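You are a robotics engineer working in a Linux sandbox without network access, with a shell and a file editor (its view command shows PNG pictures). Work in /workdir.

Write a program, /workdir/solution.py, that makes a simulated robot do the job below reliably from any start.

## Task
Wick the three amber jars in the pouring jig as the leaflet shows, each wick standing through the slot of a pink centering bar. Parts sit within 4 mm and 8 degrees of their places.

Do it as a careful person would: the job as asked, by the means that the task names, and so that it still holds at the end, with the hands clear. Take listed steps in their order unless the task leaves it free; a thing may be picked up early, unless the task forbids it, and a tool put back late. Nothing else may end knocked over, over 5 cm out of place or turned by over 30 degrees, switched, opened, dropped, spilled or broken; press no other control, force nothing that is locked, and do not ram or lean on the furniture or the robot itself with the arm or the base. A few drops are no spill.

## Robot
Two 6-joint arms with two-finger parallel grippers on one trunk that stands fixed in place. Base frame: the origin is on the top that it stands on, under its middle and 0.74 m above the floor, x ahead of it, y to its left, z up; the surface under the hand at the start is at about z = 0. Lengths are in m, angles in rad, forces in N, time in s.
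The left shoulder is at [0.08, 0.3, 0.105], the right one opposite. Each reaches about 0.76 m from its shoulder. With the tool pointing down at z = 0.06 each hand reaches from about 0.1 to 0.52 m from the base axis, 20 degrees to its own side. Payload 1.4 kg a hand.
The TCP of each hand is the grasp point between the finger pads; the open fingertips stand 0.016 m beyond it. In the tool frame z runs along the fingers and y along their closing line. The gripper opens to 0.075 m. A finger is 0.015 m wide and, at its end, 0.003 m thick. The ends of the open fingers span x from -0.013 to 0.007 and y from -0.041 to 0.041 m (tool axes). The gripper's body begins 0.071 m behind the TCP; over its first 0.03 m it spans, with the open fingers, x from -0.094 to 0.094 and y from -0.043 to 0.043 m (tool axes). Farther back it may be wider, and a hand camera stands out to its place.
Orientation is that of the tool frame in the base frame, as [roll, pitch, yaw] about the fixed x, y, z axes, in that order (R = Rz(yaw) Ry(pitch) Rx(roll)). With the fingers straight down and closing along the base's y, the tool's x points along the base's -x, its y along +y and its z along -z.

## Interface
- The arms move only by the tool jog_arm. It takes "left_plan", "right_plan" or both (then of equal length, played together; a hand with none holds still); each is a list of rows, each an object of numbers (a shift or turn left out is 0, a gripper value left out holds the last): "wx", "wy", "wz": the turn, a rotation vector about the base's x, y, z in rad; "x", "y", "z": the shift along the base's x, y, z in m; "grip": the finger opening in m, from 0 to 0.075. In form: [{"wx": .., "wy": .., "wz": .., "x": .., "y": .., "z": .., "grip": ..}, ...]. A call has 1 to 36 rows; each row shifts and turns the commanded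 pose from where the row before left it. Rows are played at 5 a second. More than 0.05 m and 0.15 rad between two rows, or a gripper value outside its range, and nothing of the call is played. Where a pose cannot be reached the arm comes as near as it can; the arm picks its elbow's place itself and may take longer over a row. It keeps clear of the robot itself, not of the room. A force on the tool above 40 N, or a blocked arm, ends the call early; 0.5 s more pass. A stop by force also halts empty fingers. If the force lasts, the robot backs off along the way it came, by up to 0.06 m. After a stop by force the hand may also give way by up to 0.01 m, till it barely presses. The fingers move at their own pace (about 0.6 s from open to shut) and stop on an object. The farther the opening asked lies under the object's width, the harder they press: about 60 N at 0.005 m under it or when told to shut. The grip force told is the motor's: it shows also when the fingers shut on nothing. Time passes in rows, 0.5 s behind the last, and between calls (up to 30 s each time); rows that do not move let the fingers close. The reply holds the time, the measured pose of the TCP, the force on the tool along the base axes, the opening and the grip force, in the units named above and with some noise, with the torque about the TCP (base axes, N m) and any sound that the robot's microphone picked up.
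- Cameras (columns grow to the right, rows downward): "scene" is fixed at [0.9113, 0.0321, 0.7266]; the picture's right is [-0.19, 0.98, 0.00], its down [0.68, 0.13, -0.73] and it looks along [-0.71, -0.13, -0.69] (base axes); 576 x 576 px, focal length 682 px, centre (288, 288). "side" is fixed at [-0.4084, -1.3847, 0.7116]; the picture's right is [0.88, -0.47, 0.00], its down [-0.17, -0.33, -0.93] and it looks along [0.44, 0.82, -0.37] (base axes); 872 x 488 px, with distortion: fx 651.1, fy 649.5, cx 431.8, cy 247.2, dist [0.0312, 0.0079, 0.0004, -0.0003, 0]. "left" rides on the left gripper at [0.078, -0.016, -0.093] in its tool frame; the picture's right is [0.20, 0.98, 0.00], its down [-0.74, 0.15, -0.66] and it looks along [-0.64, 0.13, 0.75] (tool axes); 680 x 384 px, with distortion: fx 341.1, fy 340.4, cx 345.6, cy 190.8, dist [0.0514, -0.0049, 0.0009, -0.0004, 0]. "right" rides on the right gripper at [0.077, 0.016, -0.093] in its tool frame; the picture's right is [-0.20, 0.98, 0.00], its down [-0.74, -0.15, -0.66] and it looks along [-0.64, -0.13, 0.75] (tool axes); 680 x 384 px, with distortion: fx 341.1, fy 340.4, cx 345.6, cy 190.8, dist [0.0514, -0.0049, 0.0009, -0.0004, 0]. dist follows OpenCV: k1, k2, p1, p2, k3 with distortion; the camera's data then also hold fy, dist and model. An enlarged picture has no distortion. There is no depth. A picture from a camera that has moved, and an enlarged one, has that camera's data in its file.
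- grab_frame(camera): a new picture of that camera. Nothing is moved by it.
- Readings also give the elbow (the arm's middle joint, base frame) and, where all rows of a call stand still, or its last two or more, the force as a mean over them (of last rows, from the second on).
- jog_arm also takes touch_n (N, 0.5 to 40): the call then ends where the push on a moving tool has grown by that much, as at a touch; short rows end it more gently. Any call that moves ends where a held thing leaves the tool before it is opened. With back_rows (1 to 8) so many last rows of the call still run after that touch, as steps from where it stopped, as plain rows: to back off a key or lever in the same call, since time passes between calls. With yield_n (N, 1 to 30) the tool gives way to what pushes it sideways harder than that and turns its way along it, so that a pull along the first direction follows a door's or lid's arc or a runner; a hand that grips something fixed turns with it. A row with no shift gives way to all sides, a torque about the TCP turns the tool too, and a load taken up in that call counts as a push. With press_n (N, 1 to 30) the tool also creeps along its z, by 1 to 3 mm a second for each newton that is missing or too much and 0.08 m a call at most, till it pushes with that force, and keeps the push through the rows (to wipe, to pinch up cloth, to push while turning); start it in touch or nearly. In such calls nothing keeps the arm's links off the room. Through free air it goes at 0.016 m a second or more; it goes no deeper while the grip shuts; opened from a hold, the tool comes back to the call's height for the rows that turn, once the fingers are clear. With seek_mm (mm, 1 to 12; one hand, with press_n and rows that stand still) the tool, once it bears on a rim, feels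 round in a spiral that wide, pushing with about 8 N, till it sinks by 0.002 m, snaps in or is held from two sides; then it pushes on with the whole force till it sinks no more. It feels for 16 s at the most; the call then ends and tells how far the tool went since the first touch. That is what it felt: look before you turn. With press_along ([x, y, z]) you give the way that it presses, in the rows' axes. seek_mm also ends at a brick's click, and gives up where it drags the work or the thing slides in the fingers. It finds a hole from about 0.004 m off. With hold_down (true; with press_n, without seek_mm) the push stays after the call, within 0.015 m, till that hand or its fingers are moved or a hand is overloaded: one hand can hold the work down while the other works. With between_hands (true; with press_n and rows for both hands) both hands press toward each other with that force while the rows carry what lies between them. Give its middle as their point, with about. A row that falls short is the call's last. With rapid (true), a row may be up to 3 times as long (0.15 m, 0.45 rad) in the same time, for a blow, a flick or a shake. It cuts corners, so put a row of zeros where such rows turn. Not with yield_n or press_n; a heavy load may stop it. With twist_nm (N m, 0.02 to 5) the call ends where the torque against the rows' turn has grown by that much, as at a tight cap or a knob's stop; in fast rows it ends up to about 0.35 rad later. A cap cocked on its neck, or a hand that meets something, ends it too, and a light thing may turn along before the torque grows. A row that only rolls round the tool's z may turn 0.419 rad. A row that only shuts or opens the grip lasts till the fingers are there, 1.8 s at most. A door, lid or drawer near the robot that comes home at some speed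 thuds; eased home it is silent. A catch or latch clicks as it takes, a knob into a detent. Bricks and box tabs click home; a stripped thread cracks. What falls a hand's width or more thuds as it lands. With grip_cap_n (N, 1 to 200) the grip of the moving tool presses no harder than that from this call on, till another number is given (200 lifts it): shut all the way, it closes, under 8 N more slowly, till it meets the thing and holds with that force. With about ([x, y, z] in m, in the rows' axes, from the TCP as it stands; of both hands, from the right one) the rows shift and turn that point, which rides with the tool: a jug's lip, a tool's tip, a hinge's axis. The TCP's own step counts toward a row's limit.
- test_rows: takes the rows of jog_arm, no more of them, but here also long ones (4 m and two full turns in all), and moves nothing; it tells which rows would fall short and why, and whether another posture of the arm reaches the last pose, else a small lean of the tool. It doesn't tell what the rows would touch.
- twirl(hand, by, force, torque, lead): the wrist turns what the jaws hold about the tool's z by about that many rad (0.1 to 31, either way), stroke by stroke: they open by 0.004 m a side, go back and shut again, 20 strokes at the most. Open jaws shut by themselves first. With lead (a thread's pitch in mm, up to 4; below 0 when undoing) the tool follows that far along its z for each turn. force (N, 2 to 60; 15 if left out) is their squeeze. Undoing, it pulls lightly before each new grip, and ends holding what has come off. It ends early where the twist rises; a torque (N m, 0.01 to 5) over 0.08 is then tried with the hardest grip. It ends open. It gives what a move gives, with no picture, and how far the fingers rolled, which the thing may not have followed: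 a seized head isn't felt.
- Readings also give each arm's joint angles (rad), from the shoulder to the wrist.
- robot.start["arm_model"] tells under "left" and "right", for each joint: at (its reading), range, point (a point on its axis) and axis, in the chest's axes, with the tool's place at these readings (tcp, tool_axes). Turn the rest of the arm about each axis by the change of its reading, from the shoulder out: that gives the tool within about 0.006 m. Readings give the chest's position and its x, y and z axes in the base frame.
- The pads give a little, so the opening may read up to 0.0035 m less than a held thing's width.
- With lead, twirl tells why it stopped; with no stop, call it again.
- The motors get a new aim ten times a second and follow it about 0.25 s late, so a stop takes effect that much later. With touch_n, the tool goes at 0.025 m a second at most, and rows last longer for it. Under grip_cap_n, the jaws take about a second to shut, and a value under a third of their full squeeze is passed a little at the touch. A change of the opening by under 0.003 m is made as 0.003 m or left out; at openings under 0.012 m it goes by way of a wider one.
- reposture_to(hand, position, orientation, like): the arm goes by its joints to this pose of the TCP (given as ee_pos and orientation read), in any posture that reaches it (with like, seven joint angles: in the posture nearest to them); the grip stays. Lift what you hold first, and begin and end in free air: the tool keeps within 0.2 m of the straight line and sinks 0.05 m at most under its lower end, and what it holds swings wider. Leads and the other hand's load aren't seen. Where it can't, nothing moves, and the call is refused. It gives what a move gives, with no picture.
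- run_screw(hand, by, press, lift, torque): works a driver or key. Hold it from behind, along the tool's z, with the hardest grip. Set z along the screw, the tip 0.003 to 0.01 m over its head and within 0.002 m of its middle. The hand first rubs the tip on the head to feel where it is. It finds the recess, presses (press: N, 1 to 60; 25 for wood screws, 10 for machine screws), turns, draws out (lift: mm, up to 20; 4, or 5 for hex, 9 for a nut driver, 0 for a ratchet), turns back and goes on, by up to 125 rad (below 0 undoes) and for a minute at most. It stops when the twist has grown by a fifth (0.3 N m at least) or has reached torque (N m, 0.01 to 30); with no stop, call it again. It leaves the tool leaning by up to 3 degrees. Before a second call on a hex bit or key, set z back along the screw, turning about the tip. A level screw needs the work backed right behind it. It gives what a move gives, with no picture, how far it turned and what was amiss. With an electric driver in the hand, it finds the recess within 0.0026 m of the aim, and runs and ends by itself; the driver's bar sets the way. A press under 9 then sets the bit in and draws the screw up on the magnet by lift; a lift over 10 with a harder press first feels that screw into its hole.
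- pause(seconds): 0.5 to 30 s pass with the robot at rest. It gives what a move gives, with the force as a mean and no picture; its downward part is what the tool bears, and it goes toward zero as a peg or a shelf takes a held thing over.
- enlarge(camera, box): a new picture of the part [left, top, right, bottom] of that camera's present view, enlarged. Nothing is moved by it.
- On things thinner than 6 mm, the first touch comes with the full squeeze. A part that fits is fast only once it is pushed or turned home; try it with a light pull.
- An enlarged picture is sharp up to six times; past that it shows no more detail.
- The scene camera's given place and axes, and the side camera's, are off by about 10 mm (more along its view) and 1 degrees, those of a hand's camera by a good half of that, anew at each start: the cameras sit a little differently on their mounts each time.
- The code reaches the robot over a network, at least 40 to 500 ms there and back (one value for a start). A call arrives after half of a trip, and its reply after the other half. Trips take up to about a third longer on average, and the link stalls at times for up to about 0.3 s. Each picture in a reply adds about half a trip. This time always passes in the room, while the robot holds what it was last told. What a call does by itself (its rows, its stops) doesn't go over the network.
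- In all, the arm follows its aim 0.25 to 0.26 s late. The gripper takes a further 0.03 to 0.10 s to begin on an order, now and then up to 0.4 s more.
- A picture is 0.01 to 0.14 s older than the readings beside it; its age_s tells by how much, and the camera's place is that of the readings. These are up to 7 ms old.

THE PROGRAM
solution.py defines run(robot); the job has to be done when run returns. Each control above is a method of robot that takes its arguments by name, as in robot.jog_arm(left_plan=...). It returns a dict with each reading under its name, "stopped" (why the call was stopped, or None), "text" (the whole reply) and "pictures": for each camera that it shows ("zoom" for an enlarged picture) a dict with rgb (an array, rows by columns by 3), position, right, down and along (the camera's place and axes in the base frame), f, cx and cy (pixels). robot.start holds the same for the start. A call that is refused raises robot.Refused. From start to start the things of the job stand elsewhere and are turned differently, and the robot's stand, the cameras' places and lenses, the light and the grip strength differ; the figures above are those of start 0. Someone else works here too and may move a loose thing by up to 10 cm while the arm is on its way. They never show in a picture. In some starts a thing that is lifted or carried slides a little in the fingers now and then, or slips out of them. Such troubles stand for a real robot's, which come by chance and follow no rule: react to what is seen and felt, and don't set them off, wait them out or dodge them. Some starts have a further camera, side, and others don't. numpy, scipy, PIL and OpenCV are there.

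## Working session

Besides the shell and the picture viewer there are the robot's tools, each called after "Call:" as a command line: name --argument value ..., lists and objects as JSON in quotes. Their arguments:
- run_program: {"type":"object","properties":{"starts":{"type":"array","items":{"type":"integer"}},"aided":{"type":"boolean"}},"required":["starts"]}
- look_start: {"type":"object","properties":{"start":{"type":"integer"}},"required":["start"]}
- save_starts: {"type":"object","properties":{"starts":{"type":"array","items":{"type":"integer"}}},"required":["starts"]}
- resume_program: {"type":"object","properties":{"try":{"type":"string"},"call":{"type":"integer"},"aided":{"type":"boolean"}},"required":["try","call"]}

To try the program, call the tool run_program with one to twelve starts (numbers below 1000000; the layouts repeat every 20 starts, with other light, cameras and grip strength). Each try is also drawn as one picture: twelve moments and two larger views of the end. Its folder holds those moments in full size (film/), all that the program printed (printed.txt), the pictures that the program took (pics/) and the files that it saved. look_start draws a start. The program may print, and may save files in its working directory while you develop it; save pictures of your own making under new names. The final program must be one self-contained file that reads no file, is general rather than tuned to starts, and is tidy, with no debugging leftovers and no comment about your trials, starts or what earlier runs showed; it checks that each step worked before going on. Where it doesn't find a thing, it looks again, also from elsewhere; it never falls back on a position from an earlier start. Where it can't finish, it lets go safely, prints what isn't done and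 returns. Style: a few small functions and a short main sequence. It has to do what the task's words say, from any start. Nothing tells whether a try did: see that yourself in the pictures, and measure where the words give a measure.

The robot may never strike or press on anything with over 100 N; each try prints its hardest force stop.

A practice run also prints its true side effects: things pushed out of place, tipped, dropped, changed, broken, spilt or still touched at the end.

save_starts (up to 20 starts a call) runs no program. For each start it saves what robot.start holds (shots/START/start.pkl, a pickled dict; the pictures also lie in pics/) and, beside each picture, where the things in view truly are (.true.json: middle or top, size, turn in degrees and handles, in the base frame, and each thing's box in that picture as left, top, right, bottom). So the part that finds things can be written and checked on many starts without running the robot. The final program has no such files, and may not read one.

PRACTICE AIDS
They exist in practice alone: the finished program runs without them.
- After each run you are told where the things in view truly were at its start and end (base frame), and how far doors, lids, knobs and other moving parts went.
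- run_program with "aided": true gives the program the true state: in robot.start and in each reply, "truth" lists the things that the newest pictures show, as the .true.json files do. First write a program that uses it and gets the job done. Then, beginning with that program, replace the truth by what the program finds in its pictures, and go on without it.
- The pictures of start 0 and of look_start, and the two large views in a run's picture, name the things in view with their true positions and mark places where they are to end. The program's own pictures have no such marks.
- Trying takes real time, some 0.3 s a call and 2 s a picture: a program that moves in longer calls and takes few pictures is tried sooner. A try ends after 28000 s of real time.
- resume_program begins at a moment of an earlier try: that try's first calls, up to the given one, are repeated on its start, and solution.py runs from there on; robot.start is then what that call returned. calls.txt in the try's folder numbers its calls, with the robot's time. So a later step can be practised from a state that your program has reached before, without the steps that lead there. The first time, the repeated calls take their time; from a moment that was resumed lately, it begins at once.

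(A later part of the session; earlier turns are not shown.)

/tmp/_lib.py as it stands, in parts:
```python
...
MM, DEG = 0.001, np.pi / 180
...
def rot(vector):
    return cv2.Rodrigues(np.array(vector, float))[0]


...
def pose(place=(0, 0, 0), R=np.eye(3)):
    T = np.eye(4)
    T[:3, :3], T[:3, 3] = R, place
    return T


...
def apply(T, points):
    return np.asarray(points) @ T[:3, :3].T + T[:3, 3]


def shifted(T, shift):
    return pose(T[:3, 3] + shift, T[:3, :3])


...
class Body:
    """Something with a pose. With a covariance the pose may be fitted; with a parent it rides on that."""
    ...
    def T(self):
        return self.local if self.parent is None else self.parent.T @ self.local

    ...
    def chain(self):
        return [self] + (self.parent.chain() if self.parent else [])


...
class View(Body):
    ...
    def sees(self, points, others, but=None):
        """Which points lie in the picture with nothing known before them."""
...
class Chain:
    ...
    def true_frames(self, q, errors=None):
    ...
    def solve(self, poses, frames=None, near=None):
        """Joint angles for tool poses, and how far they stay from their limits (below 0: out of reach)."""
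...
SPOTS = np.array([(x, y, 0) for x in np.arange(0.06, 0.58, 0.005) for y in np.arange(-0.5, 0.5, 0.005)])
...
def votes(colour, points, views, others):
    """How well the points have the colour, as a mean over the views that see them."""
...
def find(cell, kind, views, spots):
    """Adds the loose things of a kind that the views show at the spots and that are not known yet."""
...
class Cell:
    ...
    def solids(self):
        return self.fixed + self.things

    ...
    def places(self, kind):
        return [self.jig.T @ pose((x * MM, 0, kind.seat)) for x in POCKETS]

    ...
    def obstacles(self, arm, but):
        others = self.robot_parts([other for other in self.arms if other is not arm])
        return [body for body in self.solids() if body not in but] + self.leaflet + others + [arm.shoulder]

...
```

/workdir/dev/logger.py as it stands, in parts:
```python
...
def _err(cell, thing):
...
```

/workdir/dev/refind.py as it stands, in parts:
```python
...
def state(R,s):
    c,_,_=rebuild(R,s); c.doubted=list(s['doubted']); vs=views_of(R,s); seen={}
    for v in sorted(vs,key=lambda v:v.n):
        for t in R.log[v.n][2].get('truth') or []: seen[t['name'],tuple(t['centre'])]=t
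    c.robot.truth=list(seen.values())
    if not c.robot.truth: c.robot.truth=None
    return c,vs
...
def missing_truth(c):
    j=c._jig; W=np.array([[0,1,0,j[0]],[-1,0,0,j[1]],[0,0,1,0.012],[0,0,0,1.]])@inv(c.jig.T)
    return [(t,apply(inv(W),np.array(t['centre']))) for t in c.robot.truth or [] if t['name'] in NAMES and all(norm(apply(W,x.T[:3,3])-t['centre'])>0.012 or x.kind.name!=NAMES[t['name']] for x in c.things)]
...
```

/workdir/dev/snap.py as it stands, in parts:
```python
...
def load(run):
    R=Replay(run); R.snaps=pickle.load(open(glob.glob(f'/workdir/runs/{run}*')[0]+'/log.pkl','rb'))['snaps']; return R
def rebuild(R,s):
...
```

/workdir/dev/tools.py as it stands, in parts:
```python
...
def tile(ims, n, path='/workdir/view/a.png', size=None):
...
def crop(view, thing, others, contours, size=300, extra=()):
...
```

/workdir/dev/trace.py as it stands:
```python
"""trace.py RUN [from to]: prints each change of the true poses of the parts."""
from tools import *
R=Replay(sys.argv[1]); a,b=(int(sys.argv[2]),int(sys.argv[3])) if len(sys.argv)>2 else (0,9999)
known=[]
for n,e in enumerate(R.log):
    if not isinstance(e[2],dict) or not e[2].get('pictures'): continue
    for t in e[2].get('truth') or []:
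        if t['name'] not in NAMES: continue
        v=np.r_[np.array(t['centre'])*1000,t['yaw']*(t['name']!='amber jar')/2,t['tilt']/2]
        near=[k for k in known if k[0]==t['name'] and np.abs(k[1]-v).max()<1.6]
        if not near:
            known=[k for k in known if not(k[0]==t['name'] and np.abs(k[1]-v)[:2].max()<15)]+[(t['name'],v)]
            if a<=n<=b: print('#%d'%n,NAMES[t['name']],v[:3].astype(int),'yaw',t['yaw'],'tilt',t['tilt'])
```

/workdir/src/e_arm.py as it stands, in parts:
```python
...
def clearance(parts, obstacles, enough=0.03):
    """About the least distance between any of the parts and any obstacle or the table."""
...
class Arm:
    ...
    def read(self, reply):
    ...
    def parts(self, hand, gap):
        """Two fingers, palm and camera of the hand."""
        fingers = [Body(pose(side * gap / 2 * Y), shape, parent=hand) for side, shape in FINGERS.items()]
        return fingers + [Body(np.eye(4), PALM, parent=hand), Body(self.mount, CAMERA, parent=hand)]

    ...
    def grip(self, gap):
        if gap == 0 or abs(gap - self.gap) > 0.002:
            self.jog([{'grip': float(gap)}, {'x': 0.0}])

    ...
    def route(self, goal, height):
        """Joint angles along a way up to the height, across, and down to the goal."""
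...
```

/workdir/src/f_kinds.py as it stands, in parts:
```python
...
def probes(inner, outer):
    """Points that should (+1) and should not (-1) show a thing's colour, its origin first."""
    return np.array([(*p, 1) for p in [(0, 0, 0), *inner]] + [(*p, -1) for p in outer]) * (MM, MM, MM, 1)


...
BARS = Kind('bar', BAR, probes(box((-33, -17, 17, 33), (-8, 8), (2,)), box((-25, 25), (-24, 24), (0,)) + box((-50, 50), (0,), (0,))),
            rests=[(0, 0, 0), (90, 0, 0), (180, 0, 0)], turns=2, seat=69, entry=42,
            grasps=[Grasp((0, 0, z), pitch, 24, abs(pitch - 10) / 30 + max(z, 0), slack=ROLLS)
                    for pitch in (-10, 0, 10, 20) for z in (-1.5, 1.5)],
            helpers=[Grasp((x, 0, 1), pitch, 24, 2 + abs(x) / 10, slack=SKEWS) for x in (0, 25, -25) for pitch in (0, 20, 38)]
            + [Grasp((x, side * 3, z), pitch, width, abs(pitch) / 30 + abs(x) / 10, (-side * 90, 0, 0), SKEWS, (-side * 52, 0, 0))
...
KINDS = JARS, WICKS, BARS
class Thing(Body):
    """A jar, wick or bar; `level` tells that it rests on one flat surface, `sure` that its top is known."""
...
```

View /workdir/runs/021_start91/film.png

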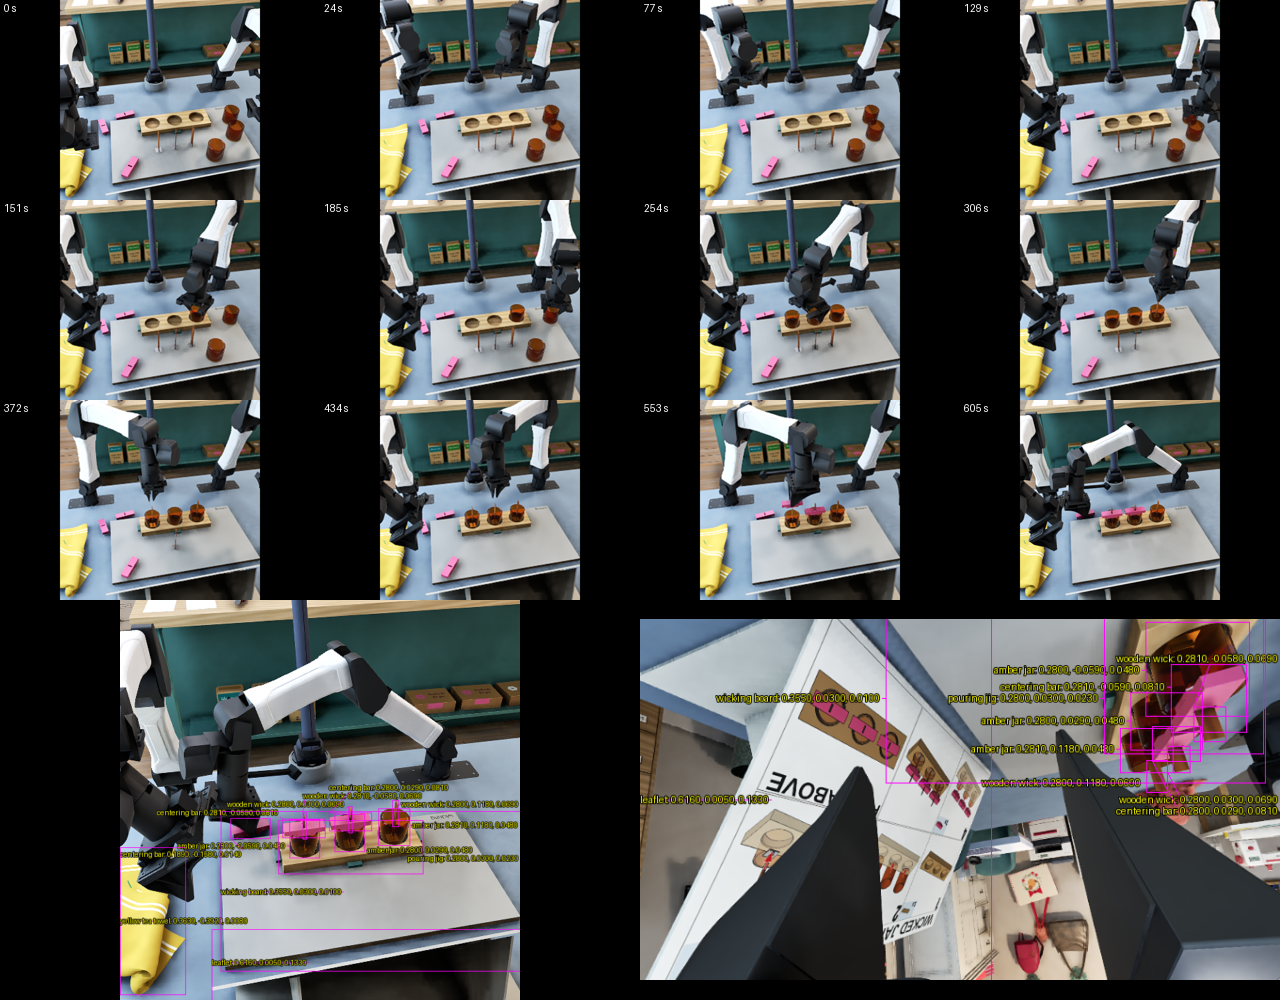

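```bash
cd /workdir; cat dev/snap.py dev/tools.py dev/resume.py dev/t16.py dev/why.py; cat dev/sub.py
```

```text
"""Rebuilds the program's state at a look of an earlier run, with today's code."""
from tools import *
exec(load_src('k')); ECHO=True
exec(open('/workdir/dev/logger.py').read().split('_SNAPS = []')[0])
class Missing(Exception): pass
class Still:
    replay=True
    def __init__(s,R,n):
        s.start,s.R,s.i,s.truth=R.start,R,n,None; s.group=[]
        while n<len(R.log) and R.log[n][0] in('grab_frame','enlarge'):
            key=(R.log[n][0],R.log[n][1]['camera'])
            if key in [g[0] for g in s.group]: break
            s.group.append((key,n)); n+=1
        seen={}
        for _,k in s.group:
            for t in R.log[k][2].get('truth') or []: seen[t['name'],tuple(t['centre'])]=t
        s.truth=list(seen.values())
    def get(s,name,camera):
        for key,k in s.group:
            if key==(name,camera):
                r=dict(s.R.log[k][2]); r['pictures']={c:dict(p,rgb=cv2.imread(s.R.files[k])[:,:,::-1]) for c,p in r['pictures'].items()}; return r
        raise Missing
    def grab_frame(s,camera): return s.get('grab_frame',camera)
    def enlarge(s,camera,box): return s.get('enlarge',camera)
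VIEWS=[]
@_wrap(Cell,'view')
def _(old,cell,*a,**k):
    try: v=old(cell,*a,**k)
    except Missing: return None
    if v: VIEWS.append(v)
    return v
def load(run):
    R=Replay(run); R.snaps=pickle.load(open(glob.glob(f'/workdir/runs/{run}*')[0]+'/log.pkl','rb'))['snaps']; return R
def rebuild(R,s):
    c=Cell(Still(R,s['n'])); VIEWS.clear()
    c.jig=Body(s['jig'],JIG); c.board,c.leaflet=Body(c.jig.T,BOARD),[Body(c.jig.T,LEAFLET)]; c.fixed+=[c.jig,c.board]; c.scene.expect(*s['scene'])
    c.cameras+=[None]*s.get('scene_ok',True)
    if s['truejig'] is not None: c._jig=s['truejig']
    for a,d in zip(c.arms,s['arms']):
        a.q,a.gap,a.mount,a.reading=d['q'],d['gap'],d['mount'],d['reading']; a.chain.errors,a.chain.cov=d['errors'],d['cov']; a.renew()
    for d in s['things']:
        k=KINDS[d['kind']]; t=Thing(k,d['local'],d['level']); t.expect(d['prior'],d['cov']); t.local=d['local']
        t.grasp=None if d['grasp'] is None else (k.grasps+k.helpers)[d['grasp']]
        for i in d['held']: c.arms[i].load=t; t.parent=c.arms[i].hand
        c.things.append(t)
    return c,c.arms[s['arm']],[c.things[i] for i in s['focus']]
def show(c,things,k=1):
    out=[]
    for v in VIEWS:
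        im=np.ascontiguousarray(((v.image/255)**0.8*255).astype(np.uint8)[:,:,::-1])
        for ct in contours([(v,t) for t in things+[c.jig,c.board]],c.solids()):
            ct.scan(0.002); tr=ct.match(0.3)[1]
            for p,o,w in zip(ct.pixels,ct.outline,tr):
                q=np.round(p*16).astype(int); cv2.circle(im,(int(q[0]),int(q[1])),20,((0,255,0) if o else (255,255,0)) if w>0.2 else (255,0,0),-1,cv2.LINE_AA,4)
        out.append(im)
    return out
if __name__=='__main__':
    R=load(sys.argv[1]); ims=[]
    for n in map(int,sys.argv[2:]):
        s=[s for s in R.snaps if s['n']==n][0]; c,arm,things=rebuild(R,s)
        if s['what']=='look': c.look(arm,things)
        else: c.refresh(arm)
        ims+=show(c,things)
    tile(ims,min(3,len(ims)),size=(600,400))
import glob, pickle, json, sys, os
def load_src(upto='z'):
    code = ''.join(open(f).read() for f in sorted(glob.glob('/workdir/src/*.py')) if os.path.basename(f)[0] <= upto)
    open('/tmp/_lib.py', 'w').write(code)
    return compile(code, '/tmp/_lib.py', 'exec')
import numpy as np, cv2
np.set_printoptions(precision=2, suppress=True, linewidth=200)
def unpack(p):
    p = dict(p)
    if 'png' in p: p['rgb'] = cv2.imdecode(p['png'], 1)[:, :, ::-1]
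    return p
def cam_pose(p):
    from scipy.spatial.transform import Rotation
    T = np.eye(4); T[:3, :3] = Rotation.from_matrix(np.column_stack([p['right'], p['down'], p['along']])).as_matrix(); T[:3, 3] = p['position']
    return T
def truth(i):
    T = {}
    for f in glob.glob(f'/workdir/shots/{i}/pics/*.true.json'):
        for t in json.load(open(f))['things']: T[(t['name'], tuple(t['centre']))] = t
    return list(T.values())
def draw(view, conts, k=1, crop=None):
    im = np.ascontiguousarray(((view.image/255) ** 0.8 * 255).astype(np.uint8)[:, :, ::-1])
    im = cv2.resize(im, None, fx=k, fy=k, interpolation=cv2.INTER_CUBIC)
    for c in conts:
        for p, o in zip(c.pixels, c.outline):
            q = np.round(((p + 0.5) * k - 0.5) * 16).astype(int)
            cv2.circle(im, (int(q[0]), int(q[1])), 10, (0, 255, 0) if o else (255, 255, 0), -1, cv2.LINE_AA, 4)
    return im
def tile(ims, n, path='/workdir/view/a.png', size=None):
    if size: 
        out = []
        for i in ims:
            s = min(size[0] / i.shape[1], size[1] / i.shape[0]); j = cv2.resize(i, None, fx=s, fy=s, interpolation=cv2.INTER_AREA)
            o = np.zeros((size[1], size[0], 3), np.uint8); o[:j.shape[0], :j.shape[1]] = j[:size[1], :size[0]]; out.append(o)
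        ims = out
    ims = list(ims)
    while len(ims) % n: ims.append(np.zeros_like(ims[0]))
    cv2.imwrite(path, np.vstack([np.hstack(ims[i:i + n]) for i in range(0, len(ims), n)]))
class Replay:
    replay = True
    class Refused(Exception): pass
    class End(BaseException): pass
    def __init__(s, folder, strict=False):
        folder = glob.glob(f'/workdir/runs/{folder}*')[0] if not folder.startswith('/') else folder
        L = pickle.load(open(folder + '/log.pkl', 'rb')); s.start, s.log, s.i, s.truth = L['start'], L['log'], 0, L['start'].get('truth')
        fs = [f for f in sorted(glob.glob(folder + '/pics/*.png'), key=lambda f: int(os.path.basename(f).split('_')[0])) if not os.path.basename(f).startswith('000_')]
        s.files, k = {}, 0
        for i, e in enumerate(s.log):
            if isinstance(e[2], dict) and e[2]['pictures']: s.files[i] = fs[k]; k += 1
    def __getattr__(s, name):
        def call(**kw):
            while s.i < len(s.log) and s.log[s.i][0] != name and 'jog_arm' in (name, s.log[s.i][0]):
                if name == 'jog_arm': return s.last
                s.last = s.log[s.i][2]; s.i += 1
            if s.i >= len(s.log): raise Replay.End()
            n, k, r = s.log[s.i]
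            assert n == name, (s.i, n, name)
            if isinstance(r, str): s.i += 1; raise Replay.Refused(r)
            r = dict(r)
            if r['pictures']: r['pictures'] = {c: dict(p, rgb=cv2.imread(s.files[s.i])[:, :, ::-1]) for c, p in r['pictures'].items()}
            else: s.last = r
            if r.get('truth'): s.truth = r['truth']
            s.i += 1
            return r
        return call
NAMES = {'amber jar': 'jar', 'wooden wick': 'wick', 'centering bar': 'bar'}
def to_true(cell, truth):
    """transform from the cell's frame to the true base frame"""
    j = [t for t in truth if t['name'] == 'pouring jig'][0]['centre']
    T = np.array([[0, 1, 0, j[0]], [-1, 0, 0, j[1]], [0, 0, 1, 0.012], [0, 0, 0, 1.]])
    return T @ np.linalg.inv(cell.jig.T)
def compare(W, kind, T, truth):
    T = W @ T; ts = [t for t in truth if NAMES.get(t['name']) == kind]
    t = min(ts, key=lambda t: np.linalg.norm(T[:3, 3] - t['centre'])); d = (T[:3, 3] - t['centre']) * 1000
    if np.linalg.norm(d) > 25: return 'FALSE %s' % T[:3, 3]
    yaw = np.degrees(np.arctan2(T[1, 0], T[0, 0])); tilt = np.degrees(np.arccos(np.clip(T[2, 2], -1, 1)))
    return '(%.0f %.0f %.0f' % tuple(d) + ('' if kind == 'jar' else ' y%.0f' % ((yaw - t['yaw'] + 90) % 180 - 90)) + ' t%.0f/%d)' % (tilt, t['tilt'])
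def crop(view, thing, others, contours, size=300, extra=()):
    pts = thing.shape.cloud @ thing.T[:3, :3].T + thing.T[:3, 3]; px = view.project(pts)[0]
    mid = (px.min(0) + px.max(0)) / 2; k = size / (np.ptp(px, axis=0).max() * 1.4 + 10)
    M = np.array([[k, 0, size / 2 - k * mid[0]], [0, k, size / 2 - k * mid[1]]])
    im = cv2.warpAffine((np.clip(view.rgb, 0, 1) ** 0.8 * 255).astype(np.uint8)[:, :, ::-1], M, (size, size), flags=cv2.INTER_CUBIC)
    for c in contours([(view, t) for t in (thing, *extra)], others):
        c.scan(0.002); tr = c.match(0.3)[1]
        for p, o, w in zip(c.pixels, c.outline, tr):
            q = np.round((k * (p - mid) + size / 2) * 16).astype(int)
            cv2.circle(im, (int(q[0]), int(q[1])), 14, ((0, 255, 0) if o else (255, 255, 0)) if w > 0.2 else (255, 0, 0), -1, cv2.LINE_AA, 4)
    return im

# ---- dev only: goes on from the last snapshot of an earlier try before a call
def _resume(robot, folder, call):
    L = pickle.load(open(folder + '/log.pkl', 'rb')); s = [s for s in L['snaps'] if s['n'] <= call][-1]
    now = robot.start; robot.start = L['start']; c = Cell(robot); c.surveys = 1
    c.jig = Body(s['jig'], JIG); c.board, c.leaflet = Body(c.jig.T, BOARD), [Body(c.jig.T, LEAFLET)]; c.fixed += [c.jig, c.board]
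    c.scene.expect(*s['scene']); c.cameras += [None] * s.get('scene_ok', True); c._jig = s['truejig']
    for a, d in zip(c.arms, s['arms']):
        a.q, a.mount = d['q'], d['mount']; a.chain.errors, a.chain.cov = d['errors'], d['cov']; a.read(now)
    for d in s['things']:
        if not d['held']: c.things.append(Thing(KINDS[d['kind']], d['local'], d['level'])); c.things[-1].sure = True
    return c
def _run(robot):
    c = _resume(robot, *RESUME)
    if len(c.things) < 9: take_stock(c, False)
    work(c)
    print([len(pending(c, k)[1]) for k in KINDS])
"""Plans through whole layouts from the truth, without pictures."""
from tools import *
exec(load_src('k'))
import time
def things_of(c,tr):
    out=[]
    for t in tr:
        k={'jar':JARS,'wick':WICKS,'bar':BARS}.get(NAMES.get(t['name']))
        if not k: continue
        p=np.array(t['centre']); R=rot(Z*t['yaw']*DEG)
        if t['tilt']>80: R=R@rot(X*np.pi/2)
        elif t['tilt']>3:
            ar=np.array(ring(.05,0)); h=c.ground(p+ar); d=unit((h.max()-h)@ar); R=rot(np.cross(Z,d)*t['tilt']*DEG)@R
        out.append(Thing(k,pose(p,R),t['tilt']<3 or t['tilt']>80))
    return out
def make(n):
    class R:
        start=pickle.load(open(f'../shots/{n}/start.pkl','rb')); calls=0
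        @classmethod
        def test_rows(s,**k): s.calls+=1; return dict(text='ok')
    c=Cell(R); tr=truth(n); j=[t for t in tr if t['name']=='pouring jig'][0]['centre']
    c.jig=Body(pose([j[0],j[1],.012],rot([0,0,-np.pi/2])),JIG); c.board,c.leaflet=Body(c.jig.T,BOARD),[Body(c.jig.T,LEAFLET)]; c.fixed+=[c.jig,c.board]
    for a in c.arms:
        a.q=a.chain.solve(c.station(a))[0][0]; a.renew()
    c.things=things_of(c,tr); return c
if __name__=='__main__':
  for n in map(int,sys.argv[1:]):
    c=make(n); o=[]; t0=time.time()
    for kind in KINDS:
        for _ in range(5):
            places = [place for place in c.places(kind) if all(misfit(thing, place) > 0.8 for thing in c.all(kind))]
            things = [thing for thing in c.all(kind) if all(misfit(thing, place) > 0.8 for place in c.places(kind))]
            if not things: break
            try: m=plan(c,kind,things,places)
            except Trouble as e: o.append(str(e)); break
            kind2=m.thing.kind; gs=kind2.grasps+kind2.helpers
            o.append('%s%s%s g%d %.1f'%(m.arm.side[0].upper(),kind.name[0],'' if m.entry else '*RELAY',gs.index(m.grasp),m.cost))
            m.thing.local=m.goal if m.entry else kind2.resting(kind2.settled(m.goal[:3,:3]),m.goal[:3,3],c.ground)
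    print(n,'%.0fs'%(time.time()-t0),c.robot.calls,' | '.join(o),flush=True)
from t16 import *
def why(c,arm,poses,gap,but,rise=0.02,top=3):
    poses=np.array(poses); ob=c.obstacles(arm,but); ways=np.array([poses,poses@backed(np.eye(4)),pose(rise*Z)@poses]); q,m=arm.chain.solve(ways); m=m.reshape(3,-1).min(0); rows=[]
    for i in np.argsort(-m)[:40]:
        if m[i]<-0.3: continue
        rs=[]
        for w,T in enumerate(ways[:,i]):
            for k,p in enumerate(arm.parts(Body(T),gap)):
                rs.append((clearance([p],[]),w,k,'table'))
                rs+=[(clearance([Body(p.T,p.shape)],[o]),w,k,([n for n,v in globals().items() if v is o.shape]+['?'])[0]) for o in ob+arm.links(q[i])[:1]]
        r=min(rs,key=lambda r:r[0]); qq=q.reshape(3,-1,6)[:,i]; j=np.minimum(qq-arm.chain.limits[:,0],arm.chain.limits[:,1]-qq).min(0).argmin()
        rows.append((min(m[i]/DEG,r[0]/MM),'m%.0f(j%d) room %.1f way%d part%d %s'%(m[i]/DEG,j,r[0]/MM,r[1],r[2],r[3])))
    return ' ; '.join(r[1] for r in sorted(rows,reverse=True)[:top])
def report(c,th,gis):
    k=th.kind
    for gi in gis:
        g=(k.grasps+k.helpers)[gi]
        for a in c.arms:
            t=why(c,a,[th.T@tu@T for _,T,_ in g.takes[1::2] for tu in k.turns],g.width+.009,[th],top=1)
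            spot=apply(c.jig.T,[0,.13,0])
            d=why(c,a,[k.resting(R@g.down,spot,c.ground)@g.T for R in HEADINGS],g.width+.011,c.things,0.009,top=1)
            print('  g%d %s take: %s || down: %s'%(gi,a.side[0],t,d))
def lay(n,kind,turn,xy,yaw):
    c=make(n)
    for k in KINDS[:KINDS.index(kind)+1]:
        for t,p in zip(c.all(k),c.places(k)): t.local=p
    th=c.all(kind)[-1]; th.local=kind.resting(rot(yaw*DEG*Z)@turned(turn)[:3,:3],np.r_[xy,0]*MM,c.ground); return c,th
if __name__=='__main__':
    print(make(0).arms[0].chain.limits/DEG)
    c,th=lay(9,JARS,(0,90,0),(360,-20),90); report(c,th,range(5,9))
    c,th=lay(9,WICKS,(0,96,0),(346,-83),132); report(c,th,range(7,10))
    c,th=lay(9,WICKS,(0,96,0),(360,-20),90); report(c,th,range(7,10))
    c,th=lay(9,BARS,(180,0,0),(360,-20),90); report(c,th,(-2,-1))
def sub(f,a,b,n=1):
    f='/workdir/'+f; s=open(f).read(); assert s.count(a)>=1,(f,a); open(f,'w').write(s.replace(a,b) if n==0 else s.replace(a,b,n))
def between(f,a,b,new):
    f='/workdir/'+f; s=open(f).read(); i=s.index(a); j=s.index(b,i) if b else len(s); open(f,'w').write(s[:i]+new+s[j:])
```

```bash
cd /workdir/dev; export OMP_NUM_THREADS=1; cat > t24.py <<'EOF'
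from snap import *
R=load('021_start91'); s=R.snaps[-1]; c,arm,things=rebuild(R,s); th=things[0]
arm.read(R.log[-1][2]); arm.load=th; th.grasp=BARS.grasps[4]; th.grip(arm.hand,inv(th.grasp.T),3)
print(arm.q/DEG, arm.hand.T)
name=lambda o:([n for n,v in globals().items() if v is o.shape]+['?'])[0]
for turn in BARS.turns:
  goal=shifted(c.places(BARS)[0]@turn,0.054*Z)@inv(th.local); print('goal',goal[:3,3],arm.chain.solve(goal)[0]/DEG)
  ob=c.obstacles(arm,[th])
  for h in (0.14,0.2,0.26):
    path=arm.route(goal,h); P=arm.chain.true_frames(path)[0]
    rs=[(clearance([Body(p.T,p.shape)],[o]),i,k,name(o),T[:3,3].round(3)) for i,T in enumerate(P) for k,p in enumerate(arm.parts(Body(T),arm.gap)) for o in ob]
    print(h,len(P),min(rs,key=lambda r:r[0]))
EOF
python3 t24.py
```

```text
[74.63 48.84 55.61 64.71 89.21  1.12] [[-0.15  0.99  0.03  0.17]
 [ 0.97  0.16 -0.16 -0.13]
 [-0.17  0.   -0.99  0.02]
 [ 0.    0.    0.    1.  ]]
goal [0.27 0.15 0.15] [[ 40.57   2.21  95.96  74.59  82.53 -43.3 ]]
0.14 21 (np.float64(0.004318257265294917), 1, 2, 'LINK', array([ 0.17, -0.13,  0.06]))
0.2 24 (np.float64(0.004254295502916061), 1, 2, 'LINK', array([ 0.17, -0.13,  0.06]))
0.26 30 (np.float64(0.004222314658782672), 1, 2, 'LINK', array([ 0.17, -0.13,  0.06]))
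goal [0.27 0.14 0.15] [[ 37.25   3.03  95.13  87.59  98.22 133.22]]
0.14 40 (np.float64(0.004318257265294917), 1, 2, 'LINK', array([ 0.17, -0.13,  0.06]))
0.2 45 (np.float64(0.004254295502916061), 1, 2, 'LINK', array([ 0.17, -0.13,  0.06]))
0.26 51 (np.float64(0.004222314658782672), 1, 2, 'LINK', array([ 0.17, -0.13,  0.06]))
```

```bash
cd /workdir/dev; export OMP_NUM_THREADS=1; cat refind.py; python3 refind.py 021_start82:36 018_start61:36 2>&1 | tail -30; python3 trace.py 021_start95 | head; python3 trace.py 021_start96 | head -20; python3 trace.py 021_start97 | head
```

```text
"""refind.py RUN [N..]: runs today's finder on the views of each search of a run."""
from snap import *
import snap, time
snap.ECHO=False
SH={k:v for k,v in globals().items() if isinstance(v,Shape)}|dict(FINGERS)
def views_of(R,s):
    out=[]; 
    for n,T,bl in s['views']:
        (name,p),=R.log[n][2]['pictures'].items()
        v=View(dict(p,rgb=cv2.imread(R.files[n])[:,:,::-1]),T,blockers=[Body(B,SH[k]) for k,B in bl]); v.n=n; out.append(v)
    return out
def state(R,s):
    c,_,_=rebuild(R,s); c.doubted=list(s['doubted']); vs=views_of(R,s); seen={}
    for v in sorted(vs,key=lambda v:v.n):
        for t in R.log[v.n][2].get('truth') or []: seen[t['name'],tuple(t['centre'])]=t
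    c.robot.truth=list(seen.values())
    if not c.robot.truth: c.robot.truth=None
    return c,vs
def near(c,s,vs): return len(vs)<9 and bool(c.doubted)
def missing_truth(c):
    j=c._jig; W=np.array([[0,1,0,j[0]],[-1,0,0,j[1]],[0,0,1,0.012],[0,0,0,1.]])@inv(c.jig.T)
    return [(t,apply(inv(W),np.array(t['centre']))) for t in c.robot.truth or [] if t['name'] in NAMES and all(norm(apply(W,x.T[:3,3])-t['centre'])>0.012 or x.kind.name!=NAMES[t['name']] for x in c.things)]
if __name__=='__main__':
  for run in sys.argv[1:]:
    run,*ns=run.split(':'); R=load(run)
    for s in R.snaps:
        if s['what']!='find' or ns and str(s['n']) not in ns: continue
        c,vs=state(R,s); known=list(c.things); t0=time.time()
        if len(known)==9: continue
        want=' '.join('%s(z%d t%d)'%(NAMES[t['name']],t['centre'][2]*1000,t['tilt']) for t,_ in missing_truth(c)) if known else ''
        spots=SPOTS[norm(SPOTS[:,None,:2]-np.array(c.doubted)[-3:,:2],axis=2).min(1)<0.13] if near(c,s,vs) else SPOTS
        find_all(c,vs,spots)
        new=[t for t in c.things if t not in known]; errs=[t.kind.name+' '+snap._err(c,t) for t in new]
        bad=lambda e:'FAR' in e or 'unseen' in e or max(abs(float(x)) for x in e.split('(')[1].split()[:3])>3
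        print(run[2:],s['n'],'%dv %.0fs'%(len(vs),time.time()-t0),want,'->',len(c.things),*(errs if known else [e for e in errs if bad(e)]),'MISSING '*(len(c.things)<9),flush=True)
1_start82 36 11v 46s  -> 8 MISSING 
8_start61 36 11v 51s  -> 8 MISSING 
#3 jar [319 211  35] yaw 107.0 tilt 14
#3 wick [395 -35  58] yaw -82.0 tilt 0
#3 bar [ 182 -187    8] yaw 124.0 tilt 0
#3 jar [385 130  42] yaw -90.0 tilt 0
#3 wick [395 -95  58] yaw -100.0 tilt 0
#3 bar [ 224 -283   20] yaw -39.0 tilt 0
#3 jar [ 405 -222   42] yaw -90.0 tilt 0
#3 wick [ 395 -155   58] yaw -87.0 tilt 0
#3 bar [ 464 -122   20] yaw -121.0 tilt 0
#38 jar [ 458 -230   42] yaw -89.0 tilt 0
#3 jar [323 215  42] yaw 95.0 tilt 0
#3 wick [395  65  58] yaw -82.0 tilt 0
#3 bar [ 313 -249    8] yaw -17.0 tilt 0
#3 jar [351 316  30] yaw -93.0 tilt 0
#3 wick [395   5  58] yaw -100.0 tilt 0
#3 bar [ 194 -216    8] yaw -83.0 tilt 0
#3 jar [446 154  42] yaw 150.0 tilt 0
#3 wick [395 -55  58] yaw -87.0 tilt 0
#3 bar [ 456 -155   20] yaw 77.0 tilt 0
#54 jar [279  30  78] yaw 75.0 tilt 0
#62 jar [280  29  71] yaw 75.0 tilt 0
#76 jar [281  30  48] yaw 75.0 tilt 0
#100 jar [280 119  78] yaw 127.0 tilt 1
#106 jar [281 117  72] yaw 126.0 tilt 0
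#119 jar [280 117  48] yaw 126.0 tilt 0
#143 jar [279 -56  77] yaw -161.0 tilt 0
#152 jar [280 -58  72] yaw -161.0 tilt 1
#166 jar [280 -58  48] yaw -161.0 tilt 0
#196 wick [280 118 137] yaw -89.0 tilt 1
#203 wick [280 117 134] yaw -90.0 tilt 0
#3 jar [326 328  30] yaw -133.0 tilt 0
#3 wick [395  65  58] yaw -82.0 tilt 0
#3 bar [ 196 -218   15] yaw 167.0 tilt 17
#3 jar [424 200  42] yaw -13.0 tilt 0
#3 wick [395   5  58] yaw -100.0 tilt 0
#3 bar [ 190 -155   11] yaw 164.0 tilt 8
#3 jar [476  20  42] yaw 62.0 tilt 0
#3 wick [395 -55  58] yaw -87.0 tilt 0
#3 bar [ 372 -217   20] yaw 42.0 tilt 0
#54 jar [281 120  81] yaw -167.0 tilt 1
```

```bash
cd /workdir/dev; export OMP_NUM_THREADS=1; cat > t25.py <<'EOF'
from refind import *
run,n=sys.argv[1].split(':'); R=load(run); s=[s for s in R.snaps if s['what']=='find' and s['n']==int(n)][0]
c,vs=state(R,s)
G=snap.__dict__
old=G['identify']
def ident(cell,kind,hints,views):
    hints=list(hints); r=old(cell,kind,hints,views); print('  ident',kind.name,[(T[:3,3]*1000).round() for T in hints],'%.2f'%r[0],snap._err(c,r[1]),flush=True); return r
G['identify']=ident
og=G['guesses']
def gs(*a):
    r=og(*a); print('  guesses',a[0],[('%.2f'%v,(T[:3,3]*1000).round().astype(int).tolist()) for v,T in r]); return r
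G['guesses']=gs
for kind in KINDS[:int(sys.argv[2])]: find(c,kind,vs,SPOTS)
ims=[]
for t,p in missing_truth(c):
    if NAMES[t['name']]!=KINDS[int(sys.argv[2])-1].name: continue
    print('missing',t['name'],p)
    th=Thing(KINDS[int(sys.argv[2])-1],pose(p,rot(Z*t['yaw']*DEG)@c.jig.T[:3,:3]@rot(Z*np.pi/2)),True)
    for v in vs:
        pts=apply(th.T,th.shape.cloud); sh=v.sees(pts,c.solids()).mean()
        if sh>0.2:
            pr=apply(th.T,th.kind.probes[th.kind.probes[:,3]>0,:3]); print(v.n,'%.2f'%sh,votes(th.shape.colour,pr,[v],c.solids()))
            v.rgb=v.image/255; ims.append(crop(v,th,c.solids(),contours))
tile(ims,4)
EOF
python3 t25.py 021_start82:36 2; cp ../view/a.png ../view/b.png;  python3 t25.py 018_start61:36 1
```

```text
  guesses amber [('0.44', [210, 495, 30]), ('0.40', [180, 495, 30]), ('0.38', [175, 470, 30]), ('0.35', [145, 465, 30]), ('0.33', [150, 490, 30])]
  guesses amber [('0.90', [385, 125, 42]), ('0.88', [280, 185, 42]), ('0.86', [470, 140, 42]), ('0.57', [385, 150, 42]), ('0.56', [275, 210, 42])]
  guesses amber [('0.32', [275, 70, 64]), ('0.29', [305, 80, 64]), ('0.28', [300, 110, 64]), ('0.28', [275, -20, 64]), ('0.26', [300, 55, 64])]
  guesses amber [('0.47', [265, 235, 28]), ('0.44', [490, 115, 28]), ('0.43', [490, 165, 28]), ('0.39', [490, 140, 28]), ('0.38', [290, 235, 28])]
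  guesses amber [('0.79', [425, 140, 40]), ('0.76', [275, 190, 40]), ('0.75', [465, 135, 40]), ('0.74', [385, 130, 40]), ('0.69', [425, 115, 40])]
  guesses amber [('0.34', [295, 100, 62]), ('0.32', [280, 75, 62]), ('0.29', [305, 75, 62]), ('0.28', [310, 50, 62]), ('0.28', [315, 115, 62])]
  ident jar [array([385., 130.,  40.]), array([385., 125.,  42.])] 0.41 err(0.2 -2.8 0.0 t0/0 z42)
  ident jar [array([275., 190.,  40.]), array([280., 185.,  42.])] 0.56 err(0.1 0.2 -0.9 t0/0 z42)
  ident jar [array([465., 135.,  40.]), array([470., 140.,  42.])] 0.42 err(0.6 0.1 0.5 t0/0 z42)
  guesses wick [('0.34', [120, 495, 46]), ('0.32', [145, 495, 46]), ('0.32', [490, 115, 46]), ('0.30', [160, 430, 46]), ('0.29', [500, 145, 46])]
  guesses wick [('0.88', [385, -40, 58]), ('0.87', [390, 20, 58]), ('0.68', [390, 150, 58]), ('0.67', [450, 160, 58]), ('0.67', [410, 110, 58])]
  guesses wick [('0.40', [315, 90, 80]), ('0.32', [310, 65, 80]), ('0.29', [310, 115, 80]), ('0.23', [285, 115, 80]), ('0.23', [240, 65, 80])]
  guesses wick [('0.48', [390, 235, 6]), ('0.43', [415, 235, 6]), ('0.36', [365, 235, 6]), ('0.32', [450, -370, 6]), ('0.29', [340, 235, 6])]
  guesses wick [('0.47', [285, 120, 18]), ('0.43', [260, 120, 18]), ('0.39', [385, -60, 18]), ('0.38', [365, 100, 18]), ('0.35', [385, -20, 18])]
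  guesses wick [('0.47', [255, -120, 40]), ('0.47', [295, 80, 40]), ('0.45', [250, 65, 40]), ('0.45', [295, -105, 40]), ('0.44', [270, 90, 40])]
  guesses wick [('0.29', [360, 240, 9]), ('0.28', [450, -370, 9]), ('0.27', [405, 235, 9]), ('0.26', [430, 235, 9]), ('0.24', [475, -370, 9])]
  guesses wick [('0.47', [365, 100, 21]), ('0.41', [385, -10, 21]), ('0.41', [385, -70, 21]), ('0.40', [400, 100, 21]), ('0.40', [230, 75, 21])]
  guesses wick [('0.45', [290, 85, 43]), ('0.43', [280, 60, 43]), ('0.42', [255, 70, 43]), ('0.41', [295, -110, 43]), ('0.40', [255, -120, 43])]
  ident wick [array([385., -40.,  58.])] 0.72 err(0.1 0.2 -0.3 y3 t0/0 z58)
  ident wick [array([390.,  20.,  58.])] 0.63 err(-0.1 -0.1 -0.4 y1 t0/0 z58)
  ident wick [array([390., 235.,   6.])] -0.12 FAR(398 238 15)
  ident wick [array([ 255., -120.,   40.])] -0.45 FAR(271 -130 18)
  ident wick [array([315.,  90.,  80.]), array([295.,  80.,  40.])] 0.10 FAR(324 79 57)
  ident wick [array([285., 120.,  18.])] -0.11 FAR(285 110 17)
missing wooden wick [ 0.39 -0.1   0.06]
14 0.79 [0.77 0.77 0.77 0.77 0.77 0.77 0.77 0.77]
24 1.00 [0.   0.   0.   0.   0.01 0.08 0.45 0.1 ]
26 1.00 [0.77 0.77 0.77 0.77 0.77 0.77 0.77 0.77]
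29 0.90 [0.   0.   0.   0.   0.   0.   0.   0.03]
32 0.79 [0.77 0.77 0.77 0.77 0.77 0.77 0.77 0.  ]
34 0.78 [0.77 0.77 0.77 0.77 0.77 0.77 0.77 0.  ]
35 1.00 [0.   0.   0.   0.   0.03 0.04 0.72 0.68]
  guesses amber [('0.54', [310, 180, 30]), ('0.45', [300, 215, 30]), ('0.41', [335, 180, 30]), ('0.35', [295, 240, 30]), ('0.34', [325, 205, 30])]
  guesses amber [('0.88', [445, 35, 42]), ('0.83', [470, -125, 42]), ('0.79', [310, 175, 42]), ('0.58', [460, 15, 42]), ('0.57', [450, 60, 42])]
  guesses amber []
  guesses amber [('0.60', [305, 205, 28]), ('0.54', [310, 180, 28]), ('0.52', [335, 180, 28]), ('0.51', [495, -145, 28]), ('0.47', [500, -120, 28])]
  guesses amber [('0.74', [450, 40, 40]), ('0.70', [470, -125, 40]), ('0.67', [450, 65, 40]), ('0.66', [455, 10, 40]), ('0.63', [310, 175, 40])]
  guesses amber []
  ident jar [array([450.,  40.,  40.]), array([445.,  35.,  42.])] 0.35 err(0.3 -1.2 0.7 t1/0 z42)
  ident jar [array([ 470., -125.,   40.]), array([ 470., -125.,   42.])] 0.33 err(1.5 -0.4 -0.9 t1/0 z42)
  ident jar [array([310., 175.,  40.]), array([310., 175.,  42.])] 0.22 err(-0.2 6.2 -10.7 t0/0 z42)
  ident jar [array([450.,  65.,  40.])] 0.07 FAR(438 60 40)
  ident jar [array([300., 215.,  30.]), array([305., 205.,  28.])] 0.25 FAR(305 207 28)
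  ident jar [array([335., 180.,  30.]), array([335., 180.,  28.])] 0.18 err(4.6 -0.3 -2.8 t90/0 z42)
missing amber jar [0.31 0.17 0.04]
12 0.47 [0.   0.77 0.   0.   0.   0.76 0.24 0.   0.   0.   0.   0.77 0.77]
17 1.00 [0.77 0.77 0.73 0.   0.75 0.19 0.34 0.77 0.74 0.77 0.77 0.68 0.77]
20 0.40 [0.   0.77 0.48 0.   0.   0.   0.   0.77 0.77 0.   0.   0.   0.  ]
26 0.97 [0.77 0.41 0.77 0.77 0.48 0.77 0.77 0.74 0.76 0.61 0.65 0.77 0.77]
34 0.35 [0.77 0.72 0.77 0.77 0.74 0.77 0.77 0.   0.   0.   0.   0.   0.  ]
```

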